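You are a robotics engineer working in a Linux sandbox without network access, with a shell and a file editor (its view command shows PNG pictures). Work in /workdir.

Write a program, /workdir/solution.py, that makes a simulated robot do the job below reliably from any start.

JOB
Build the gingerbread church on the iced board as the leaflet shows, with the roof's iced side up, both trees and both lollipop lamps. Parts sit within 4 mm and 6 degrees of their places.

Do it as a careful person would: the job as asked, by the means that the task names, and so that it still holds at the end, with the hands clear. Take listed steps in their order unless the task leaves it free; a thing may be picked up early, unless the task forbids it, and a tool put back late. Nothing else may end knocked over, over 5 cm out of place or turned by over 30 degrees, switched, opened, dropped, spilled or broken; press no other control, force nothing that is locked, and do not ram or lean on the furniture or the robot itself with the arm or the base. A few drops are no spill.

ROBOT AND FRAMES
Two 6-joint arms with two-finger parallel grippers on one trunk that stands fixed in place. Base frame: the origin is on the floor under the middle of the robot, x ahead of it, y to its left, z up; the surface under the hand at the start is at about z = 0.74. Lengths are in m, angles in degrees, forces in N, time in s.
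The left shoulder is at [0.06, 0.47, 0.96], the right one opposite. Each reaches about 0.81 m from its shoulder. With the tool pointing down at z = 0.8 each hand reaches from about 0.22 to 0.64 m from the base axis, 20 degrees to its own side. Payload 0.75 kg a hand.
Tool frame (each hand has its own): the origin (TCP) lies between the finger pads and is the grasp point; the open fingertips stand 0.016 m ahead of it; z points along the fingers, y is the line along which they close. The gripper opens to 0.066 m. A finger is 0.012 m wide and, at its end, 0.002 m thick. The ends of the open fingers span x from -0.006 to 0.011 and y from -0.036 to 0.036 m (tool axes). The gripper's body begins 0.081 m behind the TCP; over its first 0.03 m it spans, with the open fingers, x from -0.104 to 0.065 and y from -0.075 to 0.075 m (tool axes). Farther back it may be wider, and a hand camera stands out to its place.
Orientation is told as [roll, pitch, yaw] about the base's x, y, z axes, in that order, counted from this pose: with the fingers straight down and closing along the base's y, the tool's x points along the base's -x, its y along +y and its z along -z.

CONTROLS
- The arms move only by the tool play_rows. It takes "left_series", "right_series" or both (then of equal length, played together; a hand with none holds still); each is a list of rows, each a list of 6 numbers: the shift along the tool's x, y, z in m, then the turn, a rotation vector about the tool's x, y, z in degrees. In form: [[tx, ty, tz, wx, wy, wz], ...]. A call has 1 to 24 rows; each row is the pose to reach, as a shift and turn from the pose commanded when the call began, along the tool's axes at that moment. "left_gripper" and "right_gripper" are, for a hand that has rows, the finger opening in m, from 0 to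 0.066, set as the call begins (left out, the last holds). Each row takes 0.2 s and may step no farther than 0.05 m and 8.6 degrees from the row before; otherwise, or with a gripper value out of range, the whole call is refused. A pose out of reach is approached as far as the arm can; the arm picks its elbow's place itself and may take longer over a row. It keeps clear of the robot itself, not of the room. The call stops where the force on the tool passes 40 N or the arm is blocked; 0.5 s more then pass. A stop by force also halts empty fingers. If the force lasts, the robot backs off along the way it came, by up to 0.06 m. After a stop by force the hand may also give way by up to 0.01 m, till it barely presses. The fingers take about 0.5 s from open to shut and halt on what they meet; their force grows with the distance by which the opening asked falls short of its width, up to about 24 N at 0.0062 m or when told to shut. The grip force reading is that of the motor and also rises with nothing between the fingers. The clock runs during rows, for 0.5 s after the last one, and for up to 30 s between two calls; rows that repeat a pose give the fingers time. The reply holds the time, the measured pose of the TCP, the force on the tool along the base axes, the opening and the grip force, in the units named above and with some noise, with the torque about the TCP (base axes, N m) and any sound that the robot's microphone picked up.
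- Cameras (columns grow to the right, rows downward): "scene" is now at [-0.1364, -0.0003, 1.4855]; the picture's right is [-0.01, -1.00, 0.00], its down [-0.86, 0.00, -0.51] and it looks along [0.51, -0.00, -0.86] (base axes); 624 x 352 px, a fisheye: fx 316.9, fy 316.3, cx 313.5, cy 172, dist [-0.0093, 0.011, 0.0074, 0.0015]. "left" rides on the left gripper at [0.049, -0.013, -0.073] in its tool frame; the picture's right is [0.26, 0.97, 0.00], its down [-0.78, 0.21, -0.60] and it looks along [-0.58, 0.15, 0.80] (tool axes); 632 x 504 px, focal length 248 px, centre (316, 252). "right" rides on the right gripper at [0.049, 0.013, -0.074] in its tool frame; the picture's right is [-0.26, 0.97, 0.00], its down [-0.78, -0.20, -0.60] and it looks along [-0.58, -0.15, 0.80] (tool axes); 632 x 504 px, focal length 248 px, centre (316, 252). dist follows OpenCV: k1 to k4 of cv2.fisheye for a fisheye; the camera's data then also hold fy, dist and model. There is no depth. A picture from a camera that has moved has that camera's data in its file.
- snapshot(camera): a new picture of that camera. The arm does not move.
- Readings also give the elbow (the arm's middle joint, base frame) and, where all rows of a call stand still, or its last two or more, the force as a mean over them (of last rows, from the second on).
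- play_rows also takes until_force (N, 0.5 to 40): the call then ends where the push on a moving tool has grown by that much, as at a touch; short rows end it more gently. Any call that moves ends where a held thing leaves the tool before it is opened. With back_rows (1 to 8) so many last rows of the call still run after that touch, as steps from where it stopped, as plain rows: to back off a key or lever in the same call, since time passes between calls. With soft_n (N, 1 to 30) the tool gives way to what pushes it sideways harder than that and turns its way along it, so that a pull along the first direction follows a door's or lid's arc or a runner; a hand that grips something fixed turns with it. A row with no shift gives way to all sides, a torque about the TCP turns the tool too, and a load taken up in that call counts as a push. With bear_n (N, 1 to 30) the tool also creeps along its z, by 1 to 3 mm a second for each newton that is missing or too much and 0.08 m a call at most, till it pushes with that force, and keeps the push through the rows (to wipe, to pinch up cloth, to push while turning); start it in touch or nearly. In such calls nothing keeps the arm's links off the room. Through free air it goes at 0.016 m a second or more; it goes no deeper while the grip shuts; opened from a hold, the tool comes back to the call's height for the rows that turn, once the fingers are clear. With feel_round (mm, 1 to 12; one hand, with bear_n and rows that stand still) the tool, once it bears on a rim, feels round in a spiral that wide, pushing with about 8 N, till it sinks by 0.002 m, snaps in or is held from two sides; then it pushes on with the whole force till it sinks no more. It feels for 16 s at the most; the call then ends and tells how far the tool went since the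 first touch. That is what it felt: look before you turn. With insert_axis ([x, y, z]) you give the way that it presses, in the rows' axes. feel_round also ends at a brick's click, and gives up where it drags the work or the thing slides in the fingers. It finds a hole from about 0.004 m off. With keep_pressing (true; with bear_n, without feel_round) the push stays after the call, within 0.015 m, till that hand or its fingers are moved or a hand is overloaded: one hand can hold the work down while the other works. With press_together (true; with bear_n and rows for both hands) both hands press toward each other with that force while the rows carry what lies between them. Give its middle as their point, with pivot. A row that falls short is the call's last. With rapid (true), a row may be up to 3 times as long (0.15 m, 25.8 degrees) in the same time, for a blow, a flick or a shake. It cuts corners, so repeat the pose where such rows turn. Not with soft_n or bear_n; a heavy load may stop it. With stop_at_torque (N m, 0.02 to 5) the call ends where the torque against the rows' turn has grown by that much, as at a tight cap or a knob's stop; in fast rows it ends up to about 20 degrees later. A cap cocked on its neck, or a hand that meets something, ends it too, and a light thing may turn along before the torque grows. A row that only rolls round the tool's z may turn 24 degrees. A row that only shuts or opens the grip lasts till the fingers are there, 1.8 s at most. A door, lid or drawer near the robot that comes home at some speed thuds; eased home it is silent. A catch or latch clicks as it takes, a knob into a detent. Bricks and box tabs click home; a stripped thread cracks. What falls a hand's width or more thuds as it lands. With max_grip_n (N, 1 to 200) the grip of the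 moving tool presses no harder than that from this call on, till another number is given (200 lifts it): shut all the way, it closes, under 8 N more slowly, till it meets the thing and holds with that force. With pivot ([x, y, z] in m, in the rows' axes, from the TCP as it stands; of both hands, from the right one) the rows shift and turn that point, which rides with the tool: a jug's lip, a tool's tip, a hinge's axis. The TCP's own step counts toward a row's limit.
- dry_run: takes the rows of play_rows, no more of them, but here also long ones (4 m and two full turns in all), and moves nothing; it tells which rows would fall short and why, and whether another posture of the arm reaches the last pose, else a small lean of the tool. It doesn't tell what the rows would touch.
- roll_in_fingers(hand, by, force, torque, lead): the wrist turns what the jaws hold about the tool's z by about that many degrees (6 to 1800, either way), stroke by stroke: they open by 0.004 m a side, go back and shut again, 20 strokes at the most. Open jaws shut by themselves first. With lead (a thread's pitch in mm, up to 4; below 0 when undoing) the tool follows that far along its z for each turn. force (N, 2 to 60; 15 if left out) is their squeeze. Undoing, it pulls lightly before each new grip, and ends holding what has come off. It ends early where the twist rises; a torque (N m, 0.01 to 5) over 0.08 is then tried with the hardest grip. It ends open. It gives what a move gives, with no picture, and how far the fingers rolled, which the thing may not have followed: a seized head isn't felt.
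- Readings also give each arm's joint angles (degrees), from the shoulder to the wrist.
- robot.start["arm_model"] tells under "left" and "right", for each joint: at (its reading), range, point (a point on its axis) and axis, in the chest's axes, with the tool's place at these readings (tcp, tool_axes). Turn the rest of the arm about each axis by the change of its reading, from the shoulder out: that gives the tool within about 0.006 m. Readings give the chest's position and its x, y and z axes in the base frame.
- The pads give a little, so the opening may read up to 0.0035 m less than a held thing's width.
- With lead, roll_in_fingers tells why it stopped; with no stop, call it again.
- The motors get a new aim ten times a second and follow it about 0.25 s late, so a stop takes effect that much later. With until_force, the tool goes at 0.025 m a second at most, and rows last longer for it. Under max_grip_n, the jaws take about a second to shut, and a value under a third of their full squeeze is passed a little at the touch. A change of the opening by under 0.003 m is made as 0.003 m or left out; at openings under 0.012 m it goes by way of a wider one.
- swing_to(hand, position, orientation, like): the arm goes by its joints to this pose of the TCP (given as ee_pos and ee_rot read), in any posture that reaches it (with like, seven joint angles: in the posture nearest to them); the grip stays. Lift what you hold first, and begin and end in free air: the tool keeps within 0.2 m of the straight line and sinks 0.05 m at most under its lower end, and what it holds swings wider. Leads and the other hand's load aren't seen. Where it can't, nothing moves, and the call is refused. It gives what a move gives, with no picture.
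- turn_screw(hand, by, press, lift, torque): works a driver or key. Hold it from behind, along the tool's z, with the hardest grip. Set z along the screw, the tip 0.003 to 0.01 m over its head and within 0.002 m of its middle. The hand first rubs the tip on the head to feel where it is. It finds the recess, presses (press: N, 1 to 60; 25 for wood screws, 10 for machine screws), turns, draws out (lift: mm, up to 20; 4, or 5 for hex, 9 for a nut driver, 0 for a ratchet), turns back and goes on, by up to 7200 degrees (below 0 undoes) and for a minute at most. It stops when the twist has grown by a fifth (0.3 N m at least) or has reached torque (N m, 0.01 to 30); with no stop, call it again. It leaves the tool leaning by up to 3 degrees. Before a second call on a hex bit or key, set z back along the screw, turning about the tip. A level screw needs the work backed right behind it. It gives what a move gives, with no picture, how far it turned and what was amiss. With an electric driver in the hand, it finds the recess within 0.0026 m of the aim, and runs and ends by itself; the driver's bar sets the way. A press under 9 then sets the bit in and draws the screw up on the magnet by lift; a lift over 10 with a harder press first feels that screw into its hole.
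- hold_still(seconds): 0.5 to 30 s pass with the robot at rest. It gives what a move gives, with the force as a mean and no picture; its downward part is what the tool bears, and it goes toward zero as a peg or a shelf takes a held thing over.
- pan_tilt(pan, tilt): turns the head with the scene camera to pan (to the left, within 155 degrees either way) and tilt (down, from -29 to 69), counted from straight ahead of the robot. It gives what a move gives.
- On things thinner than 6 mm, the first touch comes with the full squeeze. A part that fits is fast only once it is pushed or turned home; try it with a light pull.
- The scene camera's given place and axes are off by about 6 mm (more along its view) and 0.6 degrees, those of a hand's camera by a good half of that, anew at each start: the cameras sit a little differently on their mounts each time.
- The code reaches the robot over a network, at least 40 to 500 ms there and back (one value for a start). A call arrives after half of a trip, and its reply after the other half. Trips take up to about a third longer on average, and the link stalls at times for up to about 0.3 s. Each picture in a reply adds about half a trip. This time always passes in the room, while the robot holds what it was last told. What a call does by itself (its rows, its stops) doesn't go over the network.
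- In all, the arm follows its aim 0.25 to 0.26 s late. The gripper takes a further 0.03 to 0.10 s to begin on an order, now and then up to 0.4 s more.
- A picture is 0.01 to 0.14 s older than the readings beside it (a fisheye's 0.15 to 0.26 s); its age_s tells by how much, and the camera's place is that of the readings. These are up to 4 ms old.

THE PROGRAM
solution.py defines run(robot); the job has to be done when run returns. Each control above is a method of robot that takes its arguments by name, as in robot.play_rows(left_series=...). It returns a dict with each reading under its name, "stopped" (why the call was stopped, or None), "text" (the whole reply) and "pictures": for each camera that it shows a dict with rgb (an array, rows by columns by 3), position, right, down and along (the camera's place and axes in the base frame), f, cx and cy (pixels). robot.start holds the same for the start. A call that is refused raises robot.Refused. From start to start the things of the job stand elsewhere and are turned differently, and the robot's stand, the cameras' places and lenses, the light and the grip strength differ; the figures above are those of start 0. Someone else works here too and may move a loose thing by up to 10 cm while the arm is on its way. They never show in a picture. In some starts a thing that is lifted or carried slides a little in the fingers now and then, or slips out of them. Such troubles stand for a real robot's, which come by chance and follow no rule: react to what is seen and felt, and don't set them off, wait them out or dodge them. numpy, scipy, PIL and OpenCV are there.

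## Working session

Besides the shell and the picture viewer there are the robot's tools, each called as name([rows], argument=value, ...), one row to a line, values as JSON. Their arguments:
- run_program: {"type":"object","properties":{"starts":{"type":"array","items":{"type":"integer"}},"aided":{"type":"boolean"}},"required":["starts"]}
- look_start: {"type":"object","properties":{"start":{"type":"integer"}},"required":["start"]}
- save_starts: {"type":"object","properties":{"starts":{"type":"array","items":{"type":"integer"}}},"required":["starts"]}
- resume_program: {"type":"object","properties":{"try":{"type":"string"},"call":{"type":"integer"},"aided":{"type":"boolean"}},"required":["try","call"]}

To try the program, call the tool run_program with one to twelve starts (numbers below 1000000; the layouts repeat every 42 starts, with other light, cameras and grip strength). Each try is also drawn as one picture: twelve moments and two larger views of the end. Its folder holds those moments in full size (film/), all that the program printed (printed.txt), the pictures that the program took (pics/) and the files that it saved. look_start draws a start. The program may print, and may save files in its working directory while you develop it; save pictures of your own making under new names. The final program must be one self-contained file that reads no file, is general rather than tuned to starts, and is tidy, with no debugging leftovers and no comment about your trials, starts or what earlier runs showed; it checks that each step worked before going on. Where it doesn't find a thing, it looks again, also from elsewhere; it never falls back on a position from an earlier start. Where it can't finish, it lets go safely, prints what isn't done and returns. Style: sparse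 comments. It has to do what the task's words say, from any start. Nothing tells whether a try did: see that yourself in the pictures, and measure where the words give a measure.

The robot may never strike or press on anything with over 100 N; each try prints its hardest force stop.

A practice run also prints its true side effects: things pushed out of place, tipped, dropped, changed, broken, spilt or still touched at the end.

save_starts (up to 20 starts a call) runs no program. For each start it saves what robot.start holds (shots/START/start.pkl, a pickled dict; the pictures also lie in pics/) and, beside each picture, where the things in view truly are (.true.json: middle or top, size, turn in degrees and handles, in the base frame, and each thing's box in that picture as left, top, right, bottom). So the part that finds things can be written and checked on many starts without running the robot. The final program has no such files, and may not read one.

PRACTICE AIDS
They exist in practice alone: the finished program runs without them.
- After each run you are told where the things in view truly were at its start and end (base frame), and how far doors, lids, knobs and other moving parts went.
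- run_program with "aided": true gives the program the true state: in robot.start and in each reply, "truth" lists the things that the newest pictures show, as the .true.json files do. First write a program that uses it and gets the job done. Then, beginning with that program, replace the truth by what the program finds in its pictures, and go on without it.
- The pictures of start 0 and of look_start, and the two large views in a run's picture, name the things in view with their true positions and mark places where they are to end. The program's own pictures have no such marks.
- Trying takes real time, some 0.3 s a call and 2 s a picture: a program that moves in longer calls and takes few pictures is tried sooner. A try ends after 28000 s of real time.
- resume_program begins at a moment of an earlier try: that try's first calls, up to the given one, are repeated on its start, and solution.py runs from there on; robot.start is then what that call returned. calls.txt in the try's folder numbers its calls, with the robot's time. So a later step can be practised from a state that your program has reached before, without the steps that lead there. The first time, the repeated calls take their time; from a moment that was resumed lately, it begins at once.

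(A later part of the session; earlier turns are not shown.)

```bash
cd /workdir && ls runs/068_start238 | grep -v '^v0\|^state' | head -30; awk '$1>=840 && $1<=1020' runs/068_start238/log.txt | cut -c1-4,16-200 | head -230
```

```text
calls.txt
film
film.png
log.txt
moves.pkl
pics
printed.txt
solution.py
v1005.jpg
v1008.jpg
v1011.jpg
v1015.jpg
 840 sink part [ -0.3   0.3  -1.4 mm   0.1   0.2  -0.1 deg] step 1.3 f [-0.2  0.7  2.9] 
 841 sink part [ -0.4   0.3  -2.3 mm   0.1   0.2  -0.1 deg] step 1.2 f [-0.3  0.4  2. ] 
 841 peck upper tree half 14 through (21.3s)
 842 look l bo0:72/86 nawa4:58/50 ga5:59/65 ga6:50/12 ropa8:69/324 caca9:62/34 lotowa10:63/140 lotowa11:58/125 uptowa12:83/24 uptowa13:72/184 lotrha14:72/95 lotrha15:58/88 uptrha16:69/84 up
 844 grip r 9.2 -> 10.1 0.1 N 
 845 grip r 15 -> 15.0 0.0 N 
 846 line r off [  0.7  -0.3  -1.0 mm   0.1  -0.0  -0.0 deg] f [-0.2  0.5 -4.5]  
 847 look l bo0:76/88 nawa4:57/53 ga5:58/64 ga6:47/29 ropa8:69/382 caca9:62/41 lotowa10:63/142 lotowa11:59/125 uptowa12:82/23 uptowa13:72/190 lotrha14:72/96 lotrha15:69/98 uptrha16:70/85 up
 848 look r bo0:63/166 ritr2:59/335 nawa4:51/58 ga5:70/72 ropa8:77/176 lotowa10:63/107 lotowa11:70/48 uptowa13:65/81 lotrha14:68/100 lotrha15:65/105 uptrha16:71/137 uptrha17:60/85 ca19:65/1
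 848 placed 17 upper tree half [  0.8  -1.0   0.0 mm  -0.3   0.1  -0.1 deg] true-est [ 8.2  2.1 -0.4] tilt 0 yaw 10.0
 851 checkpoint 851
 851 ===== 18 lollipop
 853 look l bo0:78/95 letr1:66/392 lotowa11:72/17 uptowa12:67/39 lotrha14:70/67 uptrha16:86/41 lo21:77/112 
 853 uncertainty 0.46 
 853 confirm lollipop True true-est - (6.0s)
 853 plan NONE (4.1s)
 855 look l letr1:66/482 ga5:77/29 lotowa11:76/69 uptowa12:61/23 uptowa13:64/70 ca19:72/49 sp20:74/21 lo21:78/89 
 855 uncertainty 0.29 
 855 confirm lollipop True true-est - (5.3s)
 857 look l bo0:76/77 letr1:60/165 nawa4:57/31 ga5:73/36 ropa8:75/26 lotowa11:62/134 uptowa12:54/161 uptowa13:55/109 lotrha14:67/65 lotrha15:69/21 uptrha16:79/84 uptrha17:80/14 ca19:68/101 
 858 grip l 34 -> 32.9 0.1 N 
 859 line l off [ -0.3   0.3  -0.1 mm  -0.1  -0.1   0.2 deg] f [-3.   2.7  2.4]  
 860 line l off [  0.2   0.3  -0.1 mm  -0.1   0.2  -0.1 deg] f [-2.2  1.8  2.6]  
 861 grip l 0 -> 16.5 4.0 N 
 861 take lollipop [  0.4   0.0   0.1 mm  -0.0   0.1   0.0 deg] (9.8s)
 862 line l off [  1.1  -0.7   0.5 mm  -0.2  -0.2  -0.1 deg] f [ 0.9 -0.8 -3.4]  
 865 line l off [  1.6   0.8   0.9 mm   0.2  -0.1  -0.1 deg] f [-2.7  0.2  2.1]  
 865 lose lollipop 
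 867 grip l 21.0 -> 20.5 0.1 N 
 868 grip l 34 -> 33.4 0.1 N 
 869 line l off [ -0.0   1.1  -0.5 mm   0.1   0.0   0.2 deg] f [ 0.1  0.6 -3.4]  
 871 look l letr1:70/107 lo22:75/93 
 871 hunt lollipop [480. 499. 745.] 0.82 [-0.28  0.96  0.07] - (8.4s)
 873 look l letr1:55/62 lo21:76/136 lo22:55/142 
 873 uncertainty 1.38 
 876 look l letr1:60/407 lo21:81/122 lo22:73/101 
 876 uncertainty 0.79 
 876 confirm lollipop True true-est - (10.8s)
 876 search lollipop (23.6s)
 876 put_aside True (124.6s)
 876 plan l [-9.  0. 67.] dir [ 0.5  -0.   -0.87] release [  0.0   0.0   4.2 mm   0.0   0.0 105.5 deg] cost 4.6 
 879 look l letr1:51/241 lo21:61/69 lo22:55/117 
 880 grip l 34 -> 34.6 0.1 N 
 881 line l off [  0.6   0.2   0.9 mm  -0.1  -0.0   0.0 deg] f [1.1 0.9 2.2]  
 882 line l off [ -0.7  -0.1   0.3 mm  -0.1  -0.2   0.1 deg] f [1.1 0.5 1.7]  
 883 grip l 0 -> 16.5 3.6 N 
 883 take lollipop [  1.4  -0.0   1.9 mm   0.0  -0.0  -0.0 deg] (11.3s)
 884 line l off [ -0.2  -0.0  -0.6 mm   0.0   0.1  -0.2 deg] f [ 4.2  3.  -4.6]  
 884 plan l [-7.  0. 66.] dir [ 0.5  -0.   -0.87] release [  0.0   0.0   4.2 mm  -0.0  -0.0  90.0 deg] cost 0.2 
 887 look l bo0:58/119 letr1:72/77 nawa4:59/91 ga5:77/57 ga6:77/58 ropa8:75/235 lotowa10:63/86 lotowa11:58/78 uptowa13:76/122 lotrha15:60/54 uptrha16:72/65 uptrha17:77/95 lo21:76/34 
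 889 look r bo0:69/163 nawa3:77/42 nawa4:68/52 ga5:65/38 ga6:61/67 ropa7:79/41 ropa8:72/222 lotowa10:67/39 lotowa11:69/113 lotrha14:66/90 lotrha15:77/99 uptrha16:77/140 uptrha17:64/100 ca19
 889 uncertainty 1.56 
 892 look r bo0:58/166 ga5:72/21 ga6:52/20 ropa8:70/194 lotowa10:81/34 lotowa11:82/16 uptowa13:52/50 lotrha14:66/96 lotrha15:72/105 uptrha16:54/107 uptrha17:53/111 ca19:73/129 sp20:72/11 lo
 892 uncertainty 1.00 
 894 look r bo0:65/59 ga5:83/31 ropa7:40/67 ropa8:65/215 caca9:68/81 lotowa10:81/63 lotowa11:78/10 uptowa12:59/38 uptowa13:58/40 lotrha14:68/64 uptrha16:68/112 cr18:74/95 ca19:77/69 sp20:74
 894 uncertainty 0.87 
 894 measure_held lollipop in hand [ -6.8   0.1  66.3 mm 174.0  -0.7  45.4 deg] true-est - (39.2s)
 895 line l off [  0.7   1.6  -0.7 mm   0.1   0.2   0.1 deg] f [-0.5  1.8  1.6] part [ -1.7   0.8  11.6 mm  -0.2   0.1   0.1 deg]
 896 look r bo0:65/56 ga5:83/30 ropa7:39/68 ropa8:65/212 caca9:70/83 lotowa10:81/62 lotowa11:78/11 uptowa12:59/37 uptowa13:58/43 lotrha14:66/62 uptrha16:67/105 cr18:74/91 ca19:71/71 sp20:78
 897 line l off [ -0.7  -0.2   0.0 mm   0.0  -0.0  -0.2 deg] f [ 0.8 -0.3  2.7] part [  0.7  -1.0  12.3 mm   0.0  -0.0  -0.2 deg]
 898 line l off [ -0.1  -1.2   0.5 mm   0.1  -0.1  -0.1 deg] f [-0.4  0.   2.6] part [  1.4  -0.1  12.7 mm   0.1   0.0  -0.1 deg]
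 899 line l off [  0.4  -0.6   0.2 mm  -0.1  -0.0   0.0 deg] f [-0.2 -1.2  2.2] part [  0.5   0.4  12.4 mm  -0.0  -0.1   0.0 deg]
 900 sink part [  0.1   0.3   5.6 mm  -0.0  -0.1  -0.0 deg] step 6.7 f [ 0.2 -1.6  2.7] 
 901 sink part [ -0.3   0.5   3.1 mm  -0.0  -0.1   0.0 deg] step 1.5 f [ 0.2 -1.6  1.3] 
 902 sink part [ -0.3   0.6   2.2 mm  -0.0  -0.1   0.2 deg] step 1.5 f [-0.4 -2.4  2.2] 
 903 sink part [ -0.2   0.6   1.3 mm  -0.0  -0.1   0.1 deg] step 1.5 f [-0.4 -0.5  1.7] 
 904 sink part [ -0.2   0.5   0.0 mm  -0.0  -0.1   0.0 deg] step 1.0 f [-1.2 -0.9  2. ] 
 905 sink part [ -0.0   0.3  -1.1 mm  -0.0  -0.1  -0.0 deg] step 1.3 f [ 0.3 -0.6  1.8] 
 906 sink part [ -0.2   0.7  -2.1 mm  -0.0  -0.1  -0.0 deg] step 1.2 f [-1.4 -0.5  2.9] 
 906 peck lollipop 9 through (21.7s)
 907 look r bo0:70/52 ga5:81/31 ropa7:40/70 ropa8:64/214 caca9:69/83 lotowa10:83/63 lotowa11:77/11 uptowa12:61/33 uptowa13:60/44 lotrha14:61/61 uptrha16:67/102 cr18:74/92 ca19:71/71 sp20:81
 909 look r bo0:66/56 ga5:83/29 ropa7:40/68 ropa8:64/213 caca9:67/83 lotowa10:80/64 lotowa11:79/10 uptowa12:60/32 uptowa13:56/43 lotrha14:63/59 uptrha16:66/105 cr18:74/88 ca19:74/72 sp20:78
 911 look r bo0:69/53 ga5:82/27 ropa7:39/67 ropa8:64/213 caca9:69/79 lotowa10:81/63 lotowa11:74/11 uptowa12:59/32 uptowa13:58/41 lotrha14:64/65 uptrha16:69/108 cr18:74/94 ca19:74/69 sp20:78
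 914 grip l 21.0 -> 20.5 0.0 N 
 915 grip l 27 -> 26.6 0.0 N 
 916 line l off [  0.7  -0.3  -0.0 mm  -0.1  -0.3   0.3 deg] f [ 1.1  0.  -3.2]  
 917 look r bo0:71/56 ga5:81/28 ropa7:46/69 ropa8:63/219 caca9:69/77 lotowa10:80/61 lotowa11:82/11 uptowa12:58/31 uptowa13:56/41 lotrha14:68/65 uptrha16:71/117 cr18:72/97 ca19:71/72 sp20:76
 918 look l bo0:67/180 letr1:74/54 nawa4:61/100 ga5:74/62 ga6:73/71 ropa8:77/243 lotowa10:63/69 lotowa11:59/64 uptowa13:81/101 lotrha14:71/65 lotrha15:65/79 uptrha16:76/83 uptrha17:79/120 l
 918 placed 18 lollipop [  0.1   0.2  -0.3 mm   0.5   0.5   0.4 deg] true-est -
 921 checkpoint 921
 921 ===== 19 lollipop
 923 look l letr1:61/240 lo22:73/92 
 923 uncertainty 0.80 
 923 confirm lollipop True true-est [3.3 3.2 2.4] tilt 90 yaw -68.0 
 923 plan l [-11.  -0.  65.] dir [ 0.71  0.   -0.71] release [  0.0   0.0   4.2 mm  -0.0  -0.0 -15.4 deg] cost 11.6 
 926 look l letr1:61/80 lo22:62/110 
 927 grip l 34 -> 34.6 0.1 N 
 928 line l off [ -0.9   0.3  -0.0 mm  -0.1   0.1  -0.1 deg] f [-3.2 -0.1  3.3]  
 929 line l off [ -0.5   0.3   0.3 mm  -0.1   0.0   0.0 deg] f [-2.8 -0.4  2.6]  
 930 grip l 0 -> 14.8 4.1 N 
 930 take lollipop [ -1.3   0.0   0.1 mm  -0.0  -0.3  -0.0 deg] (9.5s)
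 931 line l off [  0.8   0.8  -1.1 mm  -0.0   0.2   0.3 deg] f [ 3.5  0.5 -5.2]  
 931 plan l [-12.  -0.  64.] dir [ 0.7   0.   -0.71] release [  0.0   0.0   4.2 mm  -0.0  -0.0 -15.0 deg] cost 0.0 
 934 look l bo0:72/92 letr1:71/29 nawa4:50/85 ga5:78/44 ropa8:74/60 lotowa10:71/122 lotowa11:53/83 uptowa13:68/41 lotrha14:66/59 uptrha16:78/91 lo21:75/95 lo22:59/62 
 936 look r bo0:76/107 nawa3:60/30 nawa4:64/66 ga5:66/72 ga6:67/49 ropa7:59/13 ropa8:68/366 caca9:58/58 lotowa10:68/37 lotowa11:56/115 uptowa13:83/100 lotrha14:79/118 uptrha16:70/104 ca19:7
 936 uncertainty 1.26 
 939 look r bo0:57/105 letr1:56/150 ga5:68/18 ropa8:66/96 lotowa10:72/133 lotowa11:76/111 uptowa13:52/78 lotrha14:51/43 uptrha16:50/54 ca19:68/124 lo21:78/38 lo22:71/82 
 939 uncertainty 0.86 
 939 measure_held lollipop in hand [-10.3  -0.3  64.4 mm 167.1  -0.1  65.5 deg] true-est [ 6.8  1.5 -0.1] tilt 2 yaw -18.0 (28.3s)
 940 line l off [ -1.1   0.3  -1.3 mm   0.1   0.2  -0.0 deg] f [ 1.3 -0.6  2. ] part [ -0.7  -1.4  10.7 mm  -0.2   0.1  -0.0 deg]
 941 look r bo0:56/105 letr1:54/152 ga5:74/19 ropa8:68/98 lotowa10:73/134 lotowa11:78/109 uptowa13:54/78 lotrha14:51/41 uptrha16:49/54 ca19:68/124 lo21:79/45 lo22:68/73 
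 942 line l off [  0.5   0.1   0.0 mm   0.0  -0.0   0.1 deg] f [ 0.7 -1.1  2.7] part [  0.1   0.9  12.1 mm   0.0  -0.0   0.1 deg]
 943 line l off [ -0.9  -0.4   0.9 mm  -0.0  -0.2  -0.3 deg] f [1.2 0.1 2.4] part [  0.4  -0.8  13.0 mm   0.2  -0.1  -0.3 deg]
 944 line l off [ -0.8  -0.0  -1.3 mm   0.2   0.1  -0.0 deg] f [-0.1 -0.4  2.6] part [ -0.4  -0.5  10.7 mm  -0.0   0.2  -0.0 deg]
 945 sink part [ -0.8   0.2   5.2 mm  -0.1   0.2  -0.0 deg] step 5.8 f [-0.9 -1.   2.5] 
 946 sink part [ -0.5   0.6   3.8 mm   0.0   0.2   0.1 deg] step 1.5 f [ 0.6 -1.2  2.5] 
 947 sink part [ -0.9   0.3   2.4 mm  -0.1   0.2  -0.0 deg] step 1.5 f [ 0.3 -1.2  2.7] 
 948 sink part [ -0.5   0.5   0.7 mm  -0.1   0.1   0.1 deg] step 1.5 f [ 0.9 -1.6  2.1] 
 949 sink part [ -0.8   0.4   0.5 mm  -0.1   0.2   0.1 deg] step 1.0 f [ 1.  -0.7  1.9] 
 950 sink part [ -0.9   0.3  -0.5 mm  -0.1   0.1   0.1 deg] step 1.3 f [-0.6 -0.7  2.9] 
 951 sink part [ -1.0   0.5  -2.2 mm  -0.0   0.1   0.1 deg] step 1.2 f [ 0.3 -0.7  2. ] 
 951 peck lollipop 9 through (16.8s)
 952 look r bo0:56/109 letr1:54/130 ga5:71/20 ropa8:65/98 lotowa10:71/130 lotowa11:77/106 uptowa13:51/75 lotrha14:50/38 uptrha16:50/54 ca19:66/119 lo21:76/49 lo22:62/57 
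 954 look r bo0:56/104 letr1:55/140 ga5:69/21 ropa8:67/99 lotowa10:71/130 lotowa11:77/106 uptowa13:52/75 lotrha14:50/34 uptrha16:50/53 ca19:66/123 lo21:77/52 lo22:68/57 
 956 look r bo0:55/102 letr1:55/134 ga5:70/22 ropa8:66/98 lotowa10:71/131 lotowa11:77/107 uptowa13:51/75 lotrha14:49/34 uptrha16:50/51 ca19:67/119 lo21:78/54 lo22:67/61 
 959 grip l 21.0 -> 20.5 0.0 N 
 960 grip l 27 -> 26.6 0.0 N 
 961 line l off [  0.0  -0.3   0.0 mm   0.1   0.1  -0.1 deg] f [ 3.8 -3.3 -3.9]  
 962 look r bo0:54/102 letr1:56/140 ga5:67/23 ropa8:64/99 lotowa10:70/129 lotowa11:76/104 uptowa13:53/74 lotrha14:50/36 uptrha16:50/52 ca19:64/119 lo21:75/59 lo22:61/76 
 963 look l bo0:66/107 letr1:76/48 nawa4:50/87 ga5:62/19 ropa8:66/28 lotowa10:71/105 lotowa11:61/149 uptowa12:56/17 uptowa13:59/133 lotrha14:48/38 uptrha16:60/56 ca19:57/37 lo21:67/89 lo22:
 963 placed 19 lollipop [ -0.6   0.0  -1.1 mm   4.7   6.7   1.2 deg] true-est [6.3 2.1 0.7] tilt 9 yaw -22.0
 968 look l bo0:67/152 letr1:70/402 nawa4:64/95 ga5:71/54 ga6:74/52 ropa8:74/409 caca9:67/71 lotowa10:71/128 lotowa11:60/50 uptowa13:75/105 lotrha14:61/82 lotrha15:63/85 uptrha16:74/93 uptr
 968 uncertainty 1.50 
 971 look l bo0:73/128 letr1:62/34 nawa4:55/43 ga5:76/21 lotowa10:49/15 lotowa11:70/153 uptowa12:56/151 uptowa13:58/119 lotrha14:60/11 lo21:79/25 lo22:66/104 
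 971 uncertainty 0.73 
 971 confirm lollipop True true-est [6.4 2.3 0.4] tilt 9 yaw -22.0 (23.8s)
 975 look l bo0:66/128 letr1:72/115 nawa4:64/49 ga5:79/70 lotowa10:71/32 lotowa11:60/37 uptowa13:84/43 lotrha14:61/67 uptrha16:78/159 lo21:66/68 lo22:66/51 
 976 grip l 34 -> 34.8 0.0 N 
 977 line l off [  0.6  -0.9  -0.1 mm  -0.0  -0.1   0.3 deg] f [-0.8 -0.8  2.1]  
 978 line l off [ -0.4  -0.4  -0.0 mm  -0.0  -0.2   0.3 deg] f [ 0.  -0.9  1.9]  
 979 grip l 0 -> 13.9 3.8 N 
 979 take lollipop [ -0.7   0.0   1.2 mm  -0.0  -0.1  -0.0 deg] (14.7s)
 980 look l bo0:61/132 letr1:71/68 nawa4:67/14 ga5:78/53 lotowa11:41/26 uptowa13:81/10 lotrha14:63/50 uptrha16:75/55 lo21:64/108 lo22:50/48 
 983 look r bo0:61/73 ga5:84/33 ropa8:80/163 lotowa10:71/17 lotowa11:82/16 lotrha14:67/26 uptrha16:71/117 lo21:66/77 lo22:68/30 
 983 uncertainty 2.45 
 986 look r bo0:56/188 nawa4:50/63 ga5:71/64 ga6:50/14 ropa8:72/206 caca9:65/29 lotowa10:62/148 lotowa11:72/134 uptowa12:74/31 uptowa13:65/90 lotrha14:64/124 lotrha15:61/47 uptrha16:64/131 
 988 look r bo0:67/105 nawa4:58/75 ga5:59/64 ga6:54/59 ropa8:71/279 caca9:72/17 lotowa10:61/43 lotowa11:71/18 uptowa13:66/37 lotrha14:72/98 lotrha15:71/40 uptrha16:61/94 uptrha17:81/28 lo21
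 988 measure_held lollipop in hand [ -1.9  -3.2  55.1 mm -149.1 -87.8 -14.1 deg] true-est [7.6 1.7 1.5] tilt 9 yaw -22.0 (49.4s)
 990 look r bo0:65/95 nawa4:62/80 ga5:63/62 ga6:55/60 ropa8:73/277 caca9:73/17 lotowa10:64/50 lotowa11:69/20 uptowa13:70/40 lotrha14:72/102 lotrha15:72/36 uptrha16:59/97 uptrha17:82/25 lo21
 992 look r bo0:66/97 nawa4:61/83 ga5:63/63 ga6:56/59 ropa8:72/279 caca9:73/17 lotowa10:65/48 lotowa11:70/19 uptowa13:69/37 lotrha14:71/104 lotrha15:73/36 uptrha16:60/93 uptrha17:81/24 lo21
 995 grip l 21.0 -> 20.7 0.0 N 
 996 grip l 27 -> 26.8 0.1 N 
 997 line l off [  0.2   0.9  -1.2 mm   0.2   0.1   0.2 deg] f [-0.3 -0.5 -4. ]  
 998 look r bo0:68/97 nawa4:62/85 ga5:63/63 ga6:53/61 ropa8:72/276 caca9:72/17 lotowa10:67/46 lotowa11:71/20 uptowa13:71/42 lotrha14:70/97 lotrha15:72/35 uptrha16:57/91 uptrha17:81/23 lo21:
 999 look l bo0:64/138 letr1:70/78 nawa4:55/54 ga5:81/49 ropa8:73/36 lotowa10:78/32 lotowa11:29/35 uptowa13:82/27 lotrha14:60/91 uptrha16:60/158 lo21:67/83 lo22:61/60 
 999 straighten lollipop [ -0.5  -8.1  -8.8 mm  -5.2  -0.4  -0.9 deg] (121.2s)
1005 look l bo0:68/126 letr1:65/48 nawa4:51/84 ga5:75/25 ropa8:53/44 lotowa10:62/120 lotowa11:61/192 uptowa12:73/161 uptowa13:57/169 uptrha16:77/22 ca19:54/156 lo21:64/26 lo22:66/98 (5.8s)
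1005 uncertainty 1.43 
1008 look l bo0:64/178 letr1:73/47 ga5:50/16 ropa8:66/76 lotrha14:67/107 lotrha15:72/27 uptrha16:59/139 uptrha17:80/10 lo21:75/76 lo22:68/93 
1008 uncertainty 1.59 
1011 look l bo0:76/115 letr1:61/56 nawa3:53/62 ga5:71/68 ga6:70/14 ropa7:36/65 lotowa11:69/122 uptowa12:56/126 uptowa13:60/125 lotrha14:65/54 uptrha16:85/21 lo21:70/61 lo22:65/84 
1011 uncertainty 0.69 
1011 confirm lollipop True true-est [7.  1.6 0.3] tilt 0 yaw -21.0 (32.0s)
1011 straighten lollipop [ -0.9  -0.9  -1.0 mm  -0.2   0.4  -2.8 deg] (32.0s)
1012 uncertainty 5.04 
1015 look l bo0:71/114 nawa4:56/37 ga5:76/10 caca9:72/17 lotowa10:68/130 lotowa11:58/173 uptowa12:76/146 uptowa13:62/176 lotrha14:66/23 uptrha16:82/77 uptrha17:83/16 ca19:65/174 lo21:80/78 
1015 uncertainty 0.94 
1015 confirm lollipop True true-est [7.  1.9 0.9] tilt 0 yaw -21.0 (9.2s)
1015 uncertainty 0.89 
1015 uncertainty 1.08 
1015 uncertainty 0.85 
1015 uncertainty 1.08 
1015 uncertainty 0.88 
1015 inspect done (10.2s)
1017 final 0 gable [ -0.4   0.5  -0.3 mm  -0.0   0.0  -0.0 deg] miss 0.18
1017 final 1 gable [ -0.1   0.5   0.1 mm  -0.6  -0.2   0.2 deg] miss 0.28
1017 final 2 nave wall [ -0.0   0.8   0.0 mm   0.2  -0.1   0.3 deg] miss 0.16
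1017 final 3 nave wall [ -1.1   0.2  -0.4 mm   0.5  -0.1   0.1 deg] miss 0.30
1017 final 4 lower tower wall [ -0.1   0.2  -0.2 mm  -0.2  -0.1   1.8 deg] miss 0.29
1017 final 5 lower tower wall [  0.4   0.2   0.1 mm   0.3  -0.1  -0.6 deg] miss 0.12
1017 final 6 upper tower wall [ -1.5   1.3  -0.3 mm   0.2  -0.0  -1.1 deg] miss 0.48
1017 final 7 upper tower wall [ -0.2   0.6  -0.4 mm   0.3  -0.0  -1.1 deg] miss 0.20
1017 final 8 roof panel [  0.5   1.2   1.0 mm  -0.3   0.1   0.2 deg] miss 0.44
1017 final 9 roof panel [  0.2  -0.3   0.4 mm  -0.2   0.1   0.1 deg] miss 0.13
1017 final 10 cap [ -1.5  -1.3   0.1 mm  -0.1   0.0  -0.7 deg] miss 0.49
1017 final 11 candy cane [ -0.4  -0.0   2.2 mm   0.1  -0.1  -0.2 deg] miss 0.57
1017 final 12 spire [ -0.7  -0.9   0.7 mm   0.0   0.1   0.2 deg] miss 0.34
1017 final 13 cross [ -0.2  -0.8   0.1 mm   0.2   0.2   0.4 deg] miss 0.21
1017 final 14 lower tree half [ -0.4  -0.4  -0.3 mm   0.0   0.1   0.2 deg] miss 0.17
1017 final 15 lower tree half [  0.6   0.3  -0.3 mm   0.0  -0.2   0.1 deg] miss 0.16
1017 final 16 upper tree half [ -1.1   0.1  -0.2 mm  -0.0   0.1   0.1 deg] miss 0.26
1017 final 17 upper tree half [  0.9  -1.2  -0.2 mm  -0.1   0.0  -0.1 deg] miss 0.36
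1017 final 18 lollipop [  0.7   0.0  -0.3 mm  -0.1   0.0   0.2 deg] miss 0.21
1017 final 19 lollipop [ -0.9  -1.1  -1.6 mm  -0.5   1.0  -4.0 deg] miss 0.46
1018 truth scene [{'name': 'iced cake board', 'centre': [0.371, 0.044, 0.751], 'size': [0.28, 0.215, 0.023], 'yaw': -80.0, 'tilt': 0, 'foot_top_z': [0.74, 0.763]}, {'name': 'gingerbread gab
1019 truth left [{'name': 'iced cake board', 'centre': [0.371, 0.044, 0.751], 'size': [0.28, 0.215, 0.023], 'yaw': -80.0, 'tilt': 0, 'foot_top_z': [0.74, 0.763]}, {'name': 'gingerbread gabl
1020 truth right [{'name': 'iced cake board', 'centre': [0.371, 0.044, 0.751], 'size': [0.28, 0.215, 0.023], 'yaw': -80.0, 'tilt': 0, 'foot_top_z': [0.74, 0.763]}, {'name': 'gingerbread gab
1020 end [array([-0.89,  0.23,  0.12,  1.37,  0.86, -4.21]), array([ 0.18,  0.15, -0.03, -1.47,  3.14,  2.82])]
```

```bash
cd /workdir && awk '$1>=40 && $1<=85' runs/068_start238/log.txt | cut -c1-4,16-220 | head -80; cat runs/068_start238/printed.txt | tail -20; sed -n 48,66p runs/068_start238/calls.txt | cut -c1-250
```

```text
  41 look l bo0:76/43 letr1:61/101 lo21:62/97 lo22:74/130 
  42 grip l 20 -> 20.3 0.2 N 
  43 line l off [ -0.4  -0.3   0.4 mm   0.0  -0.1   0.2 deg] f [ 0.9 -0.8  1.9]  
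  44 line l off [ -0.7  -0.3  -0.2 mm   0.0   0.2   0.1 deg] f [ 0.3 -0.7  1.9]  
  45 grip l 4.199999999999999 -> 4.6 0.4 N 
  46 grip l 11.454439942801741 -> 11.6 0.1 N 
  47 grip l 4.199999999999999 -> 5.1 0.0 N 
  48 grip l 13.878510550399675 -> 14.1 0.0 N 
  49 grip l 4.199999999999999 -> 4.2 0.5 N 
  50 grip l 11.107999137319663 -> 11.2 0.0 N 
  51 grip l 4.199999999999999 -> 4.4 0.1 N 
  52 grip l 13.90383738731229 -> 14.3 0.1 N 
  53 grip l 4.199999999999999 -> 4.7 0.0 N 
  54 grip l 12.327103579516045 -> 12.7 0.0 N 
  55 grip l 4.199999999999999 -> 4.0 2.2 N 
  55 take lollipop [ -1.0   0.0   3.7 mm   0.0   0.2   0.0 deg] (13.6s)
  56 line l off [ -0.3   1.1   0.2 mm   0.2  -0.1   0.4 deg] f [-0.1  0.8 -3.6]  
  59 line l off [  0.3  -0.5  -0.8 mm  -0.1  -0.1   0.1 deg] f [2.2 0.5 0.9]  
  59 lose lollipop 
  61 grip l 7.3 -> 8.0 0.1 N 
  62 grip l 20 -> 19.9 0.1 N 
  63 line l off [ -0.1  -0.2  -0.2 mm  -0.2   0.4  -0.1 deg] f [-0.2 -0.5 -3.6]  
  65 look l letr1:55/43 nawa3:83/61 nawa4:80/82 ga5:79/94 ga6:77/94 ropa8:63/77 
  65 hunt lollipop [551. 521. 740.] 0.76 [-0.93 -0.36  0.01] [4.3 3.8 8.6] tilt 90 yaw -68.0 (4.7s)
  67 look l letr1:76/49 ga5:42/23 ga6:74/90 lo22:61/121 
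  67 uncertainty 1.60 
  70 look l letr1:67/206 nawa3:82/141 nawa4:78/296 ga5:75/265 ga6:81/100 caca9:76/10 lo22:78/108 
  70 uncertainty 0.95 
  70 confirm lollipop True true-est [3.2 4.5 1.4] tilt 90 yaw -68.0 (11.7s)
  70 search lollipop (21.3s)
  70 put_aside True (66.2s)
  73 look l bo0:72/298 letr1:80/81 nawa3:81/192 nawa4:76/70 ga5:83/70 caca9:55/11 lo21:77/104 
  74 grip l 34 -> 33.6 0.0 N 
  75 line l off [  0.0   0.8  -0.6 mm   0.1   0.0  -0.3 deg] f [-0.5  0.5  2.3]  
  76 line l off [ -0.1   1.1  -0.1 mm   0.0  -0.1   0.2 deg] f [0.7 0.2 1. ]  
  77 grip l 0 -> 17.3 16.9 N 
  78 line l off [  4.7   1.1   1.1 mm  -0.1  -0.3   0.3 deg] f [ 6.1 -5.9 -2.3]  
  80 grip l 40 -> 39.5 0.0 N 
  81 line l off [ -0.0   0.8  -0.0 mm   0.3   0.2   0.2 deg] f [-0.7 -0.2 -3. ]  
  82 look l bo0:74/233 letr1:78/74 nawa3:79/260 nawa4:72/182 lo21:71/28 
  83 draw_board_near [360.83  41.46 750.83] -80.9 (87.2s)
  83 draw_board_near [360.83  41.46 750.83] -80.9 
  83 draw_board_near [360.83  41.46 750.83] -80.9 
  83 checkpoint 83
  83 ===== 0 gable
  83 plan l [ 3. -0. 99.] dir [ 0.  0. -1.] release [  0.0   0.0   0.0 mm  -0.0  -0.0   0.0 deg] cost 0.2 
  85 look l letr1:73/164 nawa3:81/103 nawa4:83/116 ga5:82/211 ga6:84/243 lo22:77/66 
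calls 1020 real 2519 s cpu 381
48 114.0 s play_rows
49 116.0 s play_rows
50 117.4 s play_rows
51 119.4 s play_rows
52 120.9 s play_rows
53 122.9 s play_rows
54 124.3 s play_rows
55 126.1 s play_rows
56 128.9 s play_rows
57 137.0 s play_rows
58 140.8 s play_rows
59 144.6 s play_rows
60 145.8 s play_rows
61 147.4 s play_rows
62 148.9 s play_rows
63 151.9 s play_rows
64 157.2 s play_rows
65 157.5 s snapshot
66 164.1 s play_rows
```

```bash
cd /workdir && grep -n "truth" runs/068_start238/log.txt | python3 -c "
import sys,re
for l in sys.stdin:
    for m in re.finditer(r\"\{'name': '[^']*(lamp|lolli)[^}]*\}\", l):
        print(l[:20], m.group(0))
"
```

```text
1004:1018  2746 2517 {'name': 'lollipop', 'centre': [0.285, 0.141, 0.784], 'size': [0.018, 0.018, 0.069], 'yaw': -21.0, 'tilt': 0, 'foot_top_z': [0.75, 0.819]}
1004:1018  2746 2517 {'name': 'lollipop', 'centre': [0.296, 0.083, 0.784], 'size': [0.018, 0.018, 0.069], 'yaw': 84.0, 'tilt': 0, 'foot_top_z': [0.75, 0.819]}
1005:1019  2746 2518 {'name': 'lollipop', 'centre': [0.285, 0.141, 0.784], 'size': [0.018, 0.018, 0.069], 'yaw': -21.0, 'tilt': 0, 'foot_top_z': [0.75, 0.819]}
1005:1019  2746 2518 {'name': 'lollipop', 'centre': [0.296, 0.083, 0.784], 'size': [0.018, 0.018, 0.069], 'yaw': 84.0, 'tilt': 0, 'foot_top_z': [0.75, 0.819]}
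1006:1020  2746 2519 {'name': 'lollipop', 'centre': [0.285, 0.141, 0.784], 'size': [0.018, 0.018, 0.069], 'yaw': -21.0, 'tilt': 0, 'foot_top_z': [0.75, 0.819]}
1006:1020  2746 2519 {'name': 'lollipop', 'centre': [0.296, 0.083, 0.784], 'size': [0.018, 0.018, 0.069], 'yaw': 84.0, 'tilt': 0, 'foot_top_z': [0.75, 0.819]}
```

```bash
cd /workdir && ls runs/068_start238/film runs/068_start238/pics | head -40; ls runs/068_start238/*.jpg | awk -F/ '{printf $3" "}'; cat sh.py
```

```text
runs/068_start238/film:
00_0s.png
01_65s.png
02_117s.png
03_262s.png
04_519s.png
05_721s.png
06_994s.png
07_1235s.png
08_1696s.png
09_2328s.png
10_2590s.png
11_2747s.png

runs/068_start238/pics:
000_left.json
000_left.png
000_right.json
000_right.png
000_scene.json
000_scene.png
005_scene.json
005_scene.png
007_scene.json
007_scene.png
009_scene.json
009_scene.png
012_left.json
012_left.png
015_left.json
015_left.png
018_left.json
018_left.png
020_left.json
020_left.png
024_left.json
024_left.png
026_left.json
026_left.png
030_right.json
v0010.jpg v0012.jpg v0014.jpg v0016.jpg v0018.jpg v0020.jpg v0023.jpg v0025.jpg v0027.jpg v0029.jpg v0031.jpg v0033.jpg v0036.jpg v0038.jpg v0041.jpg v0065.jpg v0067.jpg v0070.jpg v0073.jpg v0082.jpg v0085.jpg v0093.jpg v0096.jpg v0098.jpg v0103.jpg v0108.jpg v0109.jpg v0114.jpg v0123.jpg v0126.jpg v0139.jpg v0141.jpg v0143.jpg v0154.jpg v0156.jpg v0158.jpg v0160.jpg v0169.jpg v0174.jpg v0175.jpg v0182.jpg v0191.jpg v0194.jpg v0196.jpg v0205.jpg v0216.jpg v0220.jpg v0225.jpg v0226.jpg v0231.jpg v0239.jpg v0242.jpg v0244.jpg v0254.jpg v0266.jpg v0270.jpg v0275.jpg v0276.jpg v0282.jpg v0290.jpg v0292.jpg v0294.jpg v0298.jpg v0300.jpg v0302.jpg v0306.jpg v0311.jpg v0312.jpg v0318.jpg v0327.jpg v0330.jpg v0342.jpg v0344.jpg v0346.jpg v0348.jpg v0357.jpg v0362.jpg v0363.jpg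 v0368.jpg v0376.jpg v0378.jpg v0390.jpg v0393.jpg v0396.jpg v0398.jpg v0403.jpg v0406.jpg v0408.jpg v0413.jpg v0414.jpg v0420.jpg v0429.jpg v0433.jpg v0445.jpg v0448.jpg v0450.jpg v0452.jpg v0456.jpg v0459.jpg v0461.jpg v0466.jpg v0467.jpg v0472.jpg v0480.jpg v0482.jpg v0484.jpg v0492.jpg v0497.jpg v0498.jpg v0503.jpg v0511.jpg v0513.jpg v0516.jpg v0520.jpg v0523.jpg v0525.jpg v0531.jpg v0536.jpg v0537.jpg v0542.jpg v0545.jpg v0553.jpg v0556.jpg v0558.jpg v0565.jpg v0570.jpg v0571.jpg v0576.jpg v0584.jpg v0587.jpg v0589.jpg v0595.jpg v0600.jpg v0601.jpg v0606.jpg v0608.jpg v0617.jpg v0619.jpg v0621.jpg v0627.jpg v0632.jpg v0633.jpg v0639.jpg v0648.jpg v0651.jpg v0654.jpg v0656.jpg v0665.jpg v0670.jpg v0671.jpg v0677.jpg v0685.jpg v0688.jpg v0690.jpg v0693.jpg v0695.jpg v0703.jpg v0704.jpg v0707.jpg v0710.jpg v0714.jpg v0719.jpg v0720.jpg v0725.jpg v0733.jpg v0736.jpg v0739.jpg v0741.jpg v0743.jpg v0751.jpg v0756.jpg v0757.jpg v0762.jpg v0770.jpg v0773.jpg v0775.jpg v0777.jpg v0779.jpg v0782.jpg v0798.jpg v0803.jpg v0804.jpg v0810.jpg v0817.jpg v0820.jpg v0823.jpg v0825.jpg v0830.jpg v0842.jpg v0847.jpg v0848.jpg v0853.jpg v0855.jpg v0857.jpg v0871.jpg v0873.jpg v0876.jpg v0879.jpg v0887.jpg v0889.jpg v0892.jpg v0894.jpg v0896.jpg v0907.jpg v0909.jpg v0911.jpg v0917.jpg v0918.jpg v0923.jpg v0926.jpg v0934.jpg v0936.jpg v0939.jpg v0941.jpg v0952.jpg v0954.jpg v0956.jpg v0962.jpg v0963.jpg v0968.jpg v0971.jpg v0975.jpg v0980.jpg v0983.jpg v0986.jpg v0988.jpg v0990.jpg v0992.jpg v0998.jpg v0999.jpg v1005.jpg v1008.jpg v1011.jpg v1015.jpg import sys,glob
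from tools import *
run=sorted(glob.glob('runs/%s*'%sys.argv[1]))[0];sc=float(sys.argv[2]);n=int(sys.argv[3])
ims=[]
for a in sys.argv[4:]:
    a,*crop=a.split(':')
    if a.isdigit(): a=str(min((int(f[-8:-4]) for f in glob.glob(f'{run}/v*.jpg')),key=lambda k:abs(k-int(a))))
    f=(glob.glob(f'{run}/v{int(a):04d}.jpg') if a.isdigit() else glob.glob(f'{run}/**/{a}*',recursive=True))[0];im=load(f)
    if '/pics/' in f and 'scene' not in f: im=im[::-1,::-1]
    if crop: x,y,w,h=map(int,crop[0].split(','));im=im[y:y+h,x:x+w]
    ims.append(label(cv2.resize(np.ascontiguousarray(im),None,fx=sc,fy=sc,interpolation=cv2.INTER_AREA if sc<1 else cv2.INTER_CUBIC),a))
save('tmp/a.png',grid(ims,n))
```

View /workdir/runs/068_start238/film.png

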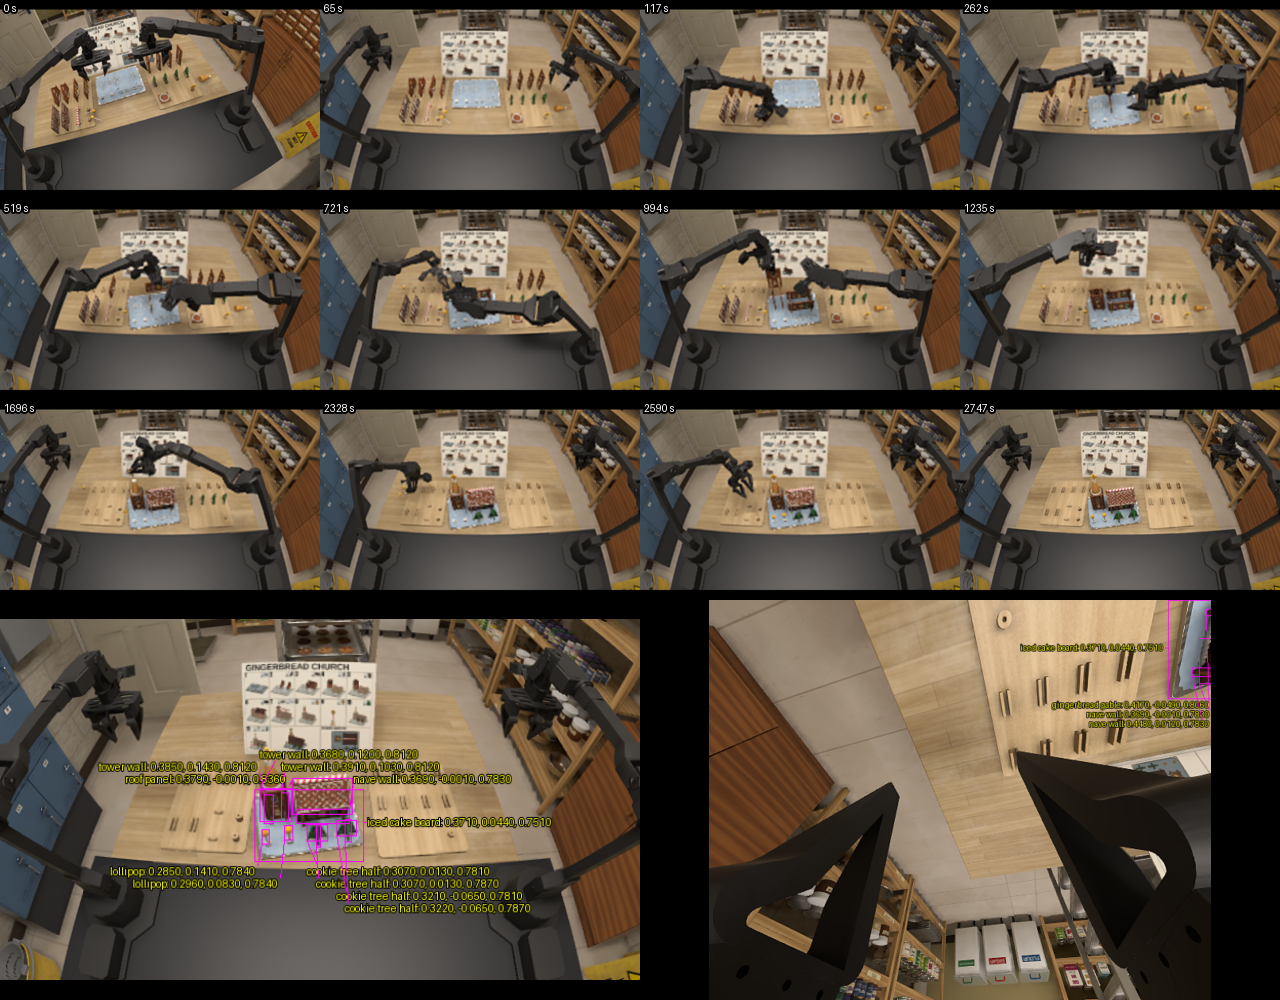

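```bash
cd /workdir && for d in runs/06[1-8]_start*; do [ -f $d/log.txt ] && echo -n "$d: " && grep -B1 "take lollipop" $d/log.txt | grep grip | awk '{printf "%s/%s(%s) ", $8,$9,$1}' && echo; done 2>/dev/null | cut -c1-250
```

```text
runs/061_start52: 4.5/2.9(902) 16.7/3.6(928) 16.7/3.7(949) 17.1/3.2(994) 16.7/2.9(1014) 16.9/2.5(1056) 
runs/061_start56: 16.5/5.1(73) 16.8/4.9(876) 16.8/3.3(899) 16.8/3.3(945) 
runs/061_start60: 16.4/5.6(909) 16.7/3.8(932) 16.7/3.0(979) 16.7/3.4(1002) 
runs/061_start70: 4.3/2.4(56) 16.5/3.7(912) 16.7/2.4(933) 16.2/2.5(975) 15.4/2.2(1023) 
runs/061_start80: 4.6/2.3(828) 16.5/5.1(852) 16.5/4.0(873) 16.7/4.3(940) 16.7/3.4(974) 4.6/3.1(1003) 16.5/4.1(1024) 
runs/061_start81: 4.7/1.6(830) 16.9/3.1(856) 16.9/2.6(879) 16.9/2.2(921) 16.9/1.5(942) 
runs/061_start89: 4.6/3.2(1040) 16.5/4.4(1060) 15.5/3.2(1113) 16.8/3.4(1146) 14.5/2.3(1198) 15.2/3.7(1273) 13.9/3.1(1308) 
runs/061_start95: 16.5/4.2(846) 16.7/4.0(901) 19.6/2.8(934) 16.7/3.7(979) 16.5/4.1(1015) 
runs/062_start103: 16.6/4.4(869) 16.6/4.0(891) 16.8/3.4(950) 14.9/3.5(981) 16.8/2.8(1001) 
runs/062_start104: 4.6/2.0(824) 16.7/4.2(847) 16.7/3.8(868) 14.8/3.7(910) 16.7/3.9(945) 15.6/5.5(984) 16.7/4.2(1019) 16.7/2.7(1055) 16.7/4.3(1086) 17.1/2.1(1107) 16.7/2.4(1133) 16.7/3.1(1153) 17.9/3.1(1227) 
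runs/062_start111: 16.4/4.6(936) 16.4/5.6(958) 15.5/4.8(1010) 15.2/2.7(1038) 16.4/1.6(1065) 16.7/2.5(1087) 15.8/4.6(1130) 15.5/1.7(1159) 15.2/3.9(1177) 14.9/2.6(1198) 17.0/3.9(1222) 15.8/4.8(1243) 
runs/062_start116: 16.8/4.6(864) 16.5/3.2(908) 16.5/4.6(938) 16.8/3.5(960) 16.2/2.2(1012) 
runs/062_start121: 16.6/4.1(916) 16.6/3.2(962) 15.1/5.1(1010) 
runs/062_start84: 16.8/3.3(877) 16.8/2.9(919) 14.6/3.2(963) 14.3/3.5(991) 
runs/062_start85: 17.2/3.2(837) 16.8/3.9(864) 16.6/4.6(888) 16.6/3.9(927) 16.6/3.9(978) 15.1/3.4(1177) 15.3/2.5(1212) 
runs/062_start86: 
runs/062_start90: 16.6/3.4(44) 
runs/062_start91: 16.6/4.0(892) 17.0/3.5(914) 16.6/2.7(960) 
runs/062_start92: 
runs/062_start96: 16.6/3.2(44) 5.6/2.1(904) 15.7/1.4(931) 15.3/4.4(954) 14.3/3.1(997) 13.9/3.4(1028) 15.0/2.9(1062) 16.8/3.2(1101) 16.8/2.5(1159) 
runs/064_start135: 
runs/064_start142: 15.1/4.0(912) 16.6/4.5(970) 16.7/3.8(990) 14.6/3.9(1035) 
runs/064_start143: 16.3/5.4(828) 16.5/4.1(849) 
runs/064_start149: 16.5/5.1(826) 4.5/1.5(880) 16.5/5.0(901) 
runs/064_start156: 19.8/3.7(885) 16.7/4.0(906) 17.1/3.6(959) 
runs/064_start162: 
runs/064_start167: 16.7/3.5(55) 16.7/3.3(940) 16.8/2.3(963) 14.6/3.7(1017) 17.0/2.8(1048) 16.3/4.0(1082) 17.2/2.9(1118) 16.7/4.1(1147) 
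runs/064_start52: 3.5/19.1(46) 16.8/3.1(85) 16.8/2.8(919) 16.9/2.8(973) 
runs/064_start85: 16.8/2.4(887) 16.6/3.8(907) 16.8/2.3(964) 17.0/3.7(1004) 17.0/2.4(1026) 
runs/064_start90: 16.6/3.9(45) 16.8/3.7(886) 16.8/3.1(931) 
runs/064_start92: 16.6/4.1(827) 16.6/4.8(847) 16.6/3.3(909) 14.7/3.3(940) 16.3/2.4(973) 14.6/6.0(1009) 16.6/3.2(1044) 15.2/2.7(1075) 16.6/4.0(1108) 
runs/064_start96: 4.6/2.8(49) 4.6/2.5(85) 
runs/066_start172: 16.8/2.7(855) 16.5/4.4(908) 16.8/3.6(931) 
runs/066_start181: 
runs/066_start183: 14.9/2.9(791) 16.8/2.4(851) 16.3/2.1(886) 16.8/3.1(917) 16.6/4.4(939) 
runs/066_start189: 17.6/3.7(92) 
runs/066_start190: 16.9/2.6(772) 15.1/2.4(821) 16.9/4.4(855) 14.8/4.3(889) 14.8/4.2(922) 14.8/4.5(957) 17.3/2.6(990) 
runs/066_start192: 4.7/0.8(912) 16.7/3.9(934) 16.7/3.2(991) 17.0/3.3(1038) 17.0/2.9(1073) 
runs/066_start193: 16.5/4.9(872) 14.9/3.7(927) 
runs/066_start194: 16.5/3.5(943) 16.8/3.8(966) 16.8/3.5(1021) 16.8/2.5(1053) 
runs/066_start197: 16.6/4.0(812) 16.8/3.7(833) 16.6/4.3(879) 
runs/066_start199: 16.5/5.1(831) 16.5/3.5(854) 16.5/4.0(874) 14.6/3.8(927) 16.7/4.0(958) 
runs/066_start201: 16.6/4.2(813) 16.6/4.5(832) 16.8/4.2(883) 14.9/4.3(912) 4.4/2.7(961) 16.4/5.4(983) 
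runs/066_start202: 16.6/3.5(56) 4.0/2.0(873) 15.2/3.5(896) 16.8/2.8(940) 15.2/4.1(973) 15.4/4.3(1008) 16.8/2.2(1034) 15.0/4.2(1089) 
runs/067_start181: 
runs/068_start213: 16.4/4.2(830) 16.4/4.4(853) 16.6/3.9(907) 16.8/4.4(944) 17.2/3.0(977) 16.8/2.6(999) 16.8/3.6(1045) 16.6/1.9(1075) 
runs/068_start216: 16.6/4.9(46) 16.6/4.7(867) 16.7/3.5(907) 
runs/068_start218: 16.7/2.7(933) 17.0/2.0(956) 17.0/1.3(1012) 
runs/068_start221: 16.8/3.4(814) 17.0/3.5(860) 16.8/3.1(879) 
runs/068_start223: 16.8/1.4(920) 16.8/2.6(943) 15.2/4.1(1002) 17.2/3.4(1034) 15.2/2.5(1069) 16.8/2.4(1101) 14.8/3.9(1144) 15.2/2.0(1179) 
runs/068_start228: 16.8/2.5(940) 16.8/2.5(962) 14.6/1.7(1010) 16.8/3.1(1038) 16.8/2.3(1059) 
runs/068_start231: 18.6/2.5(92) 17.0/3.7(887) 16.6/4.2(907) 16.3/3.5(966) 17.0/3.8(1002) 16.6/3.8(1034) 
runs/068_start238: 4.0/2.2(55) 16.5/4.0(861) 16.5/3.6(883) 14.8/4.1(930) 13.9/3.8(979) 
runs/068_start245: 17.0/3.3(822) 16.6/3.7(843) 16.8/3.0(899) 17.1/3.8(934) 16.3/3.2(969) 15.8/4.5(1001) 16.0/5.4(1036) 15.0/2.3(1067) 17.0/3.2(1096) 
runs/068_start246: 15.2/3.5(859) 17.0/3.1(918) 16.9/3.8(956) 16.9/2.5(989) 
runs/068_start250: 17.3/2.7(932) 16.7/3.2(954) 15.1/4.4(1014) 17.0/2.8(1068) 
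runs/068_start251: 16.8/3.6(54) 17.0/3.6(970) 16.8/2.9(991) 16.8/3.0(1045) 
```

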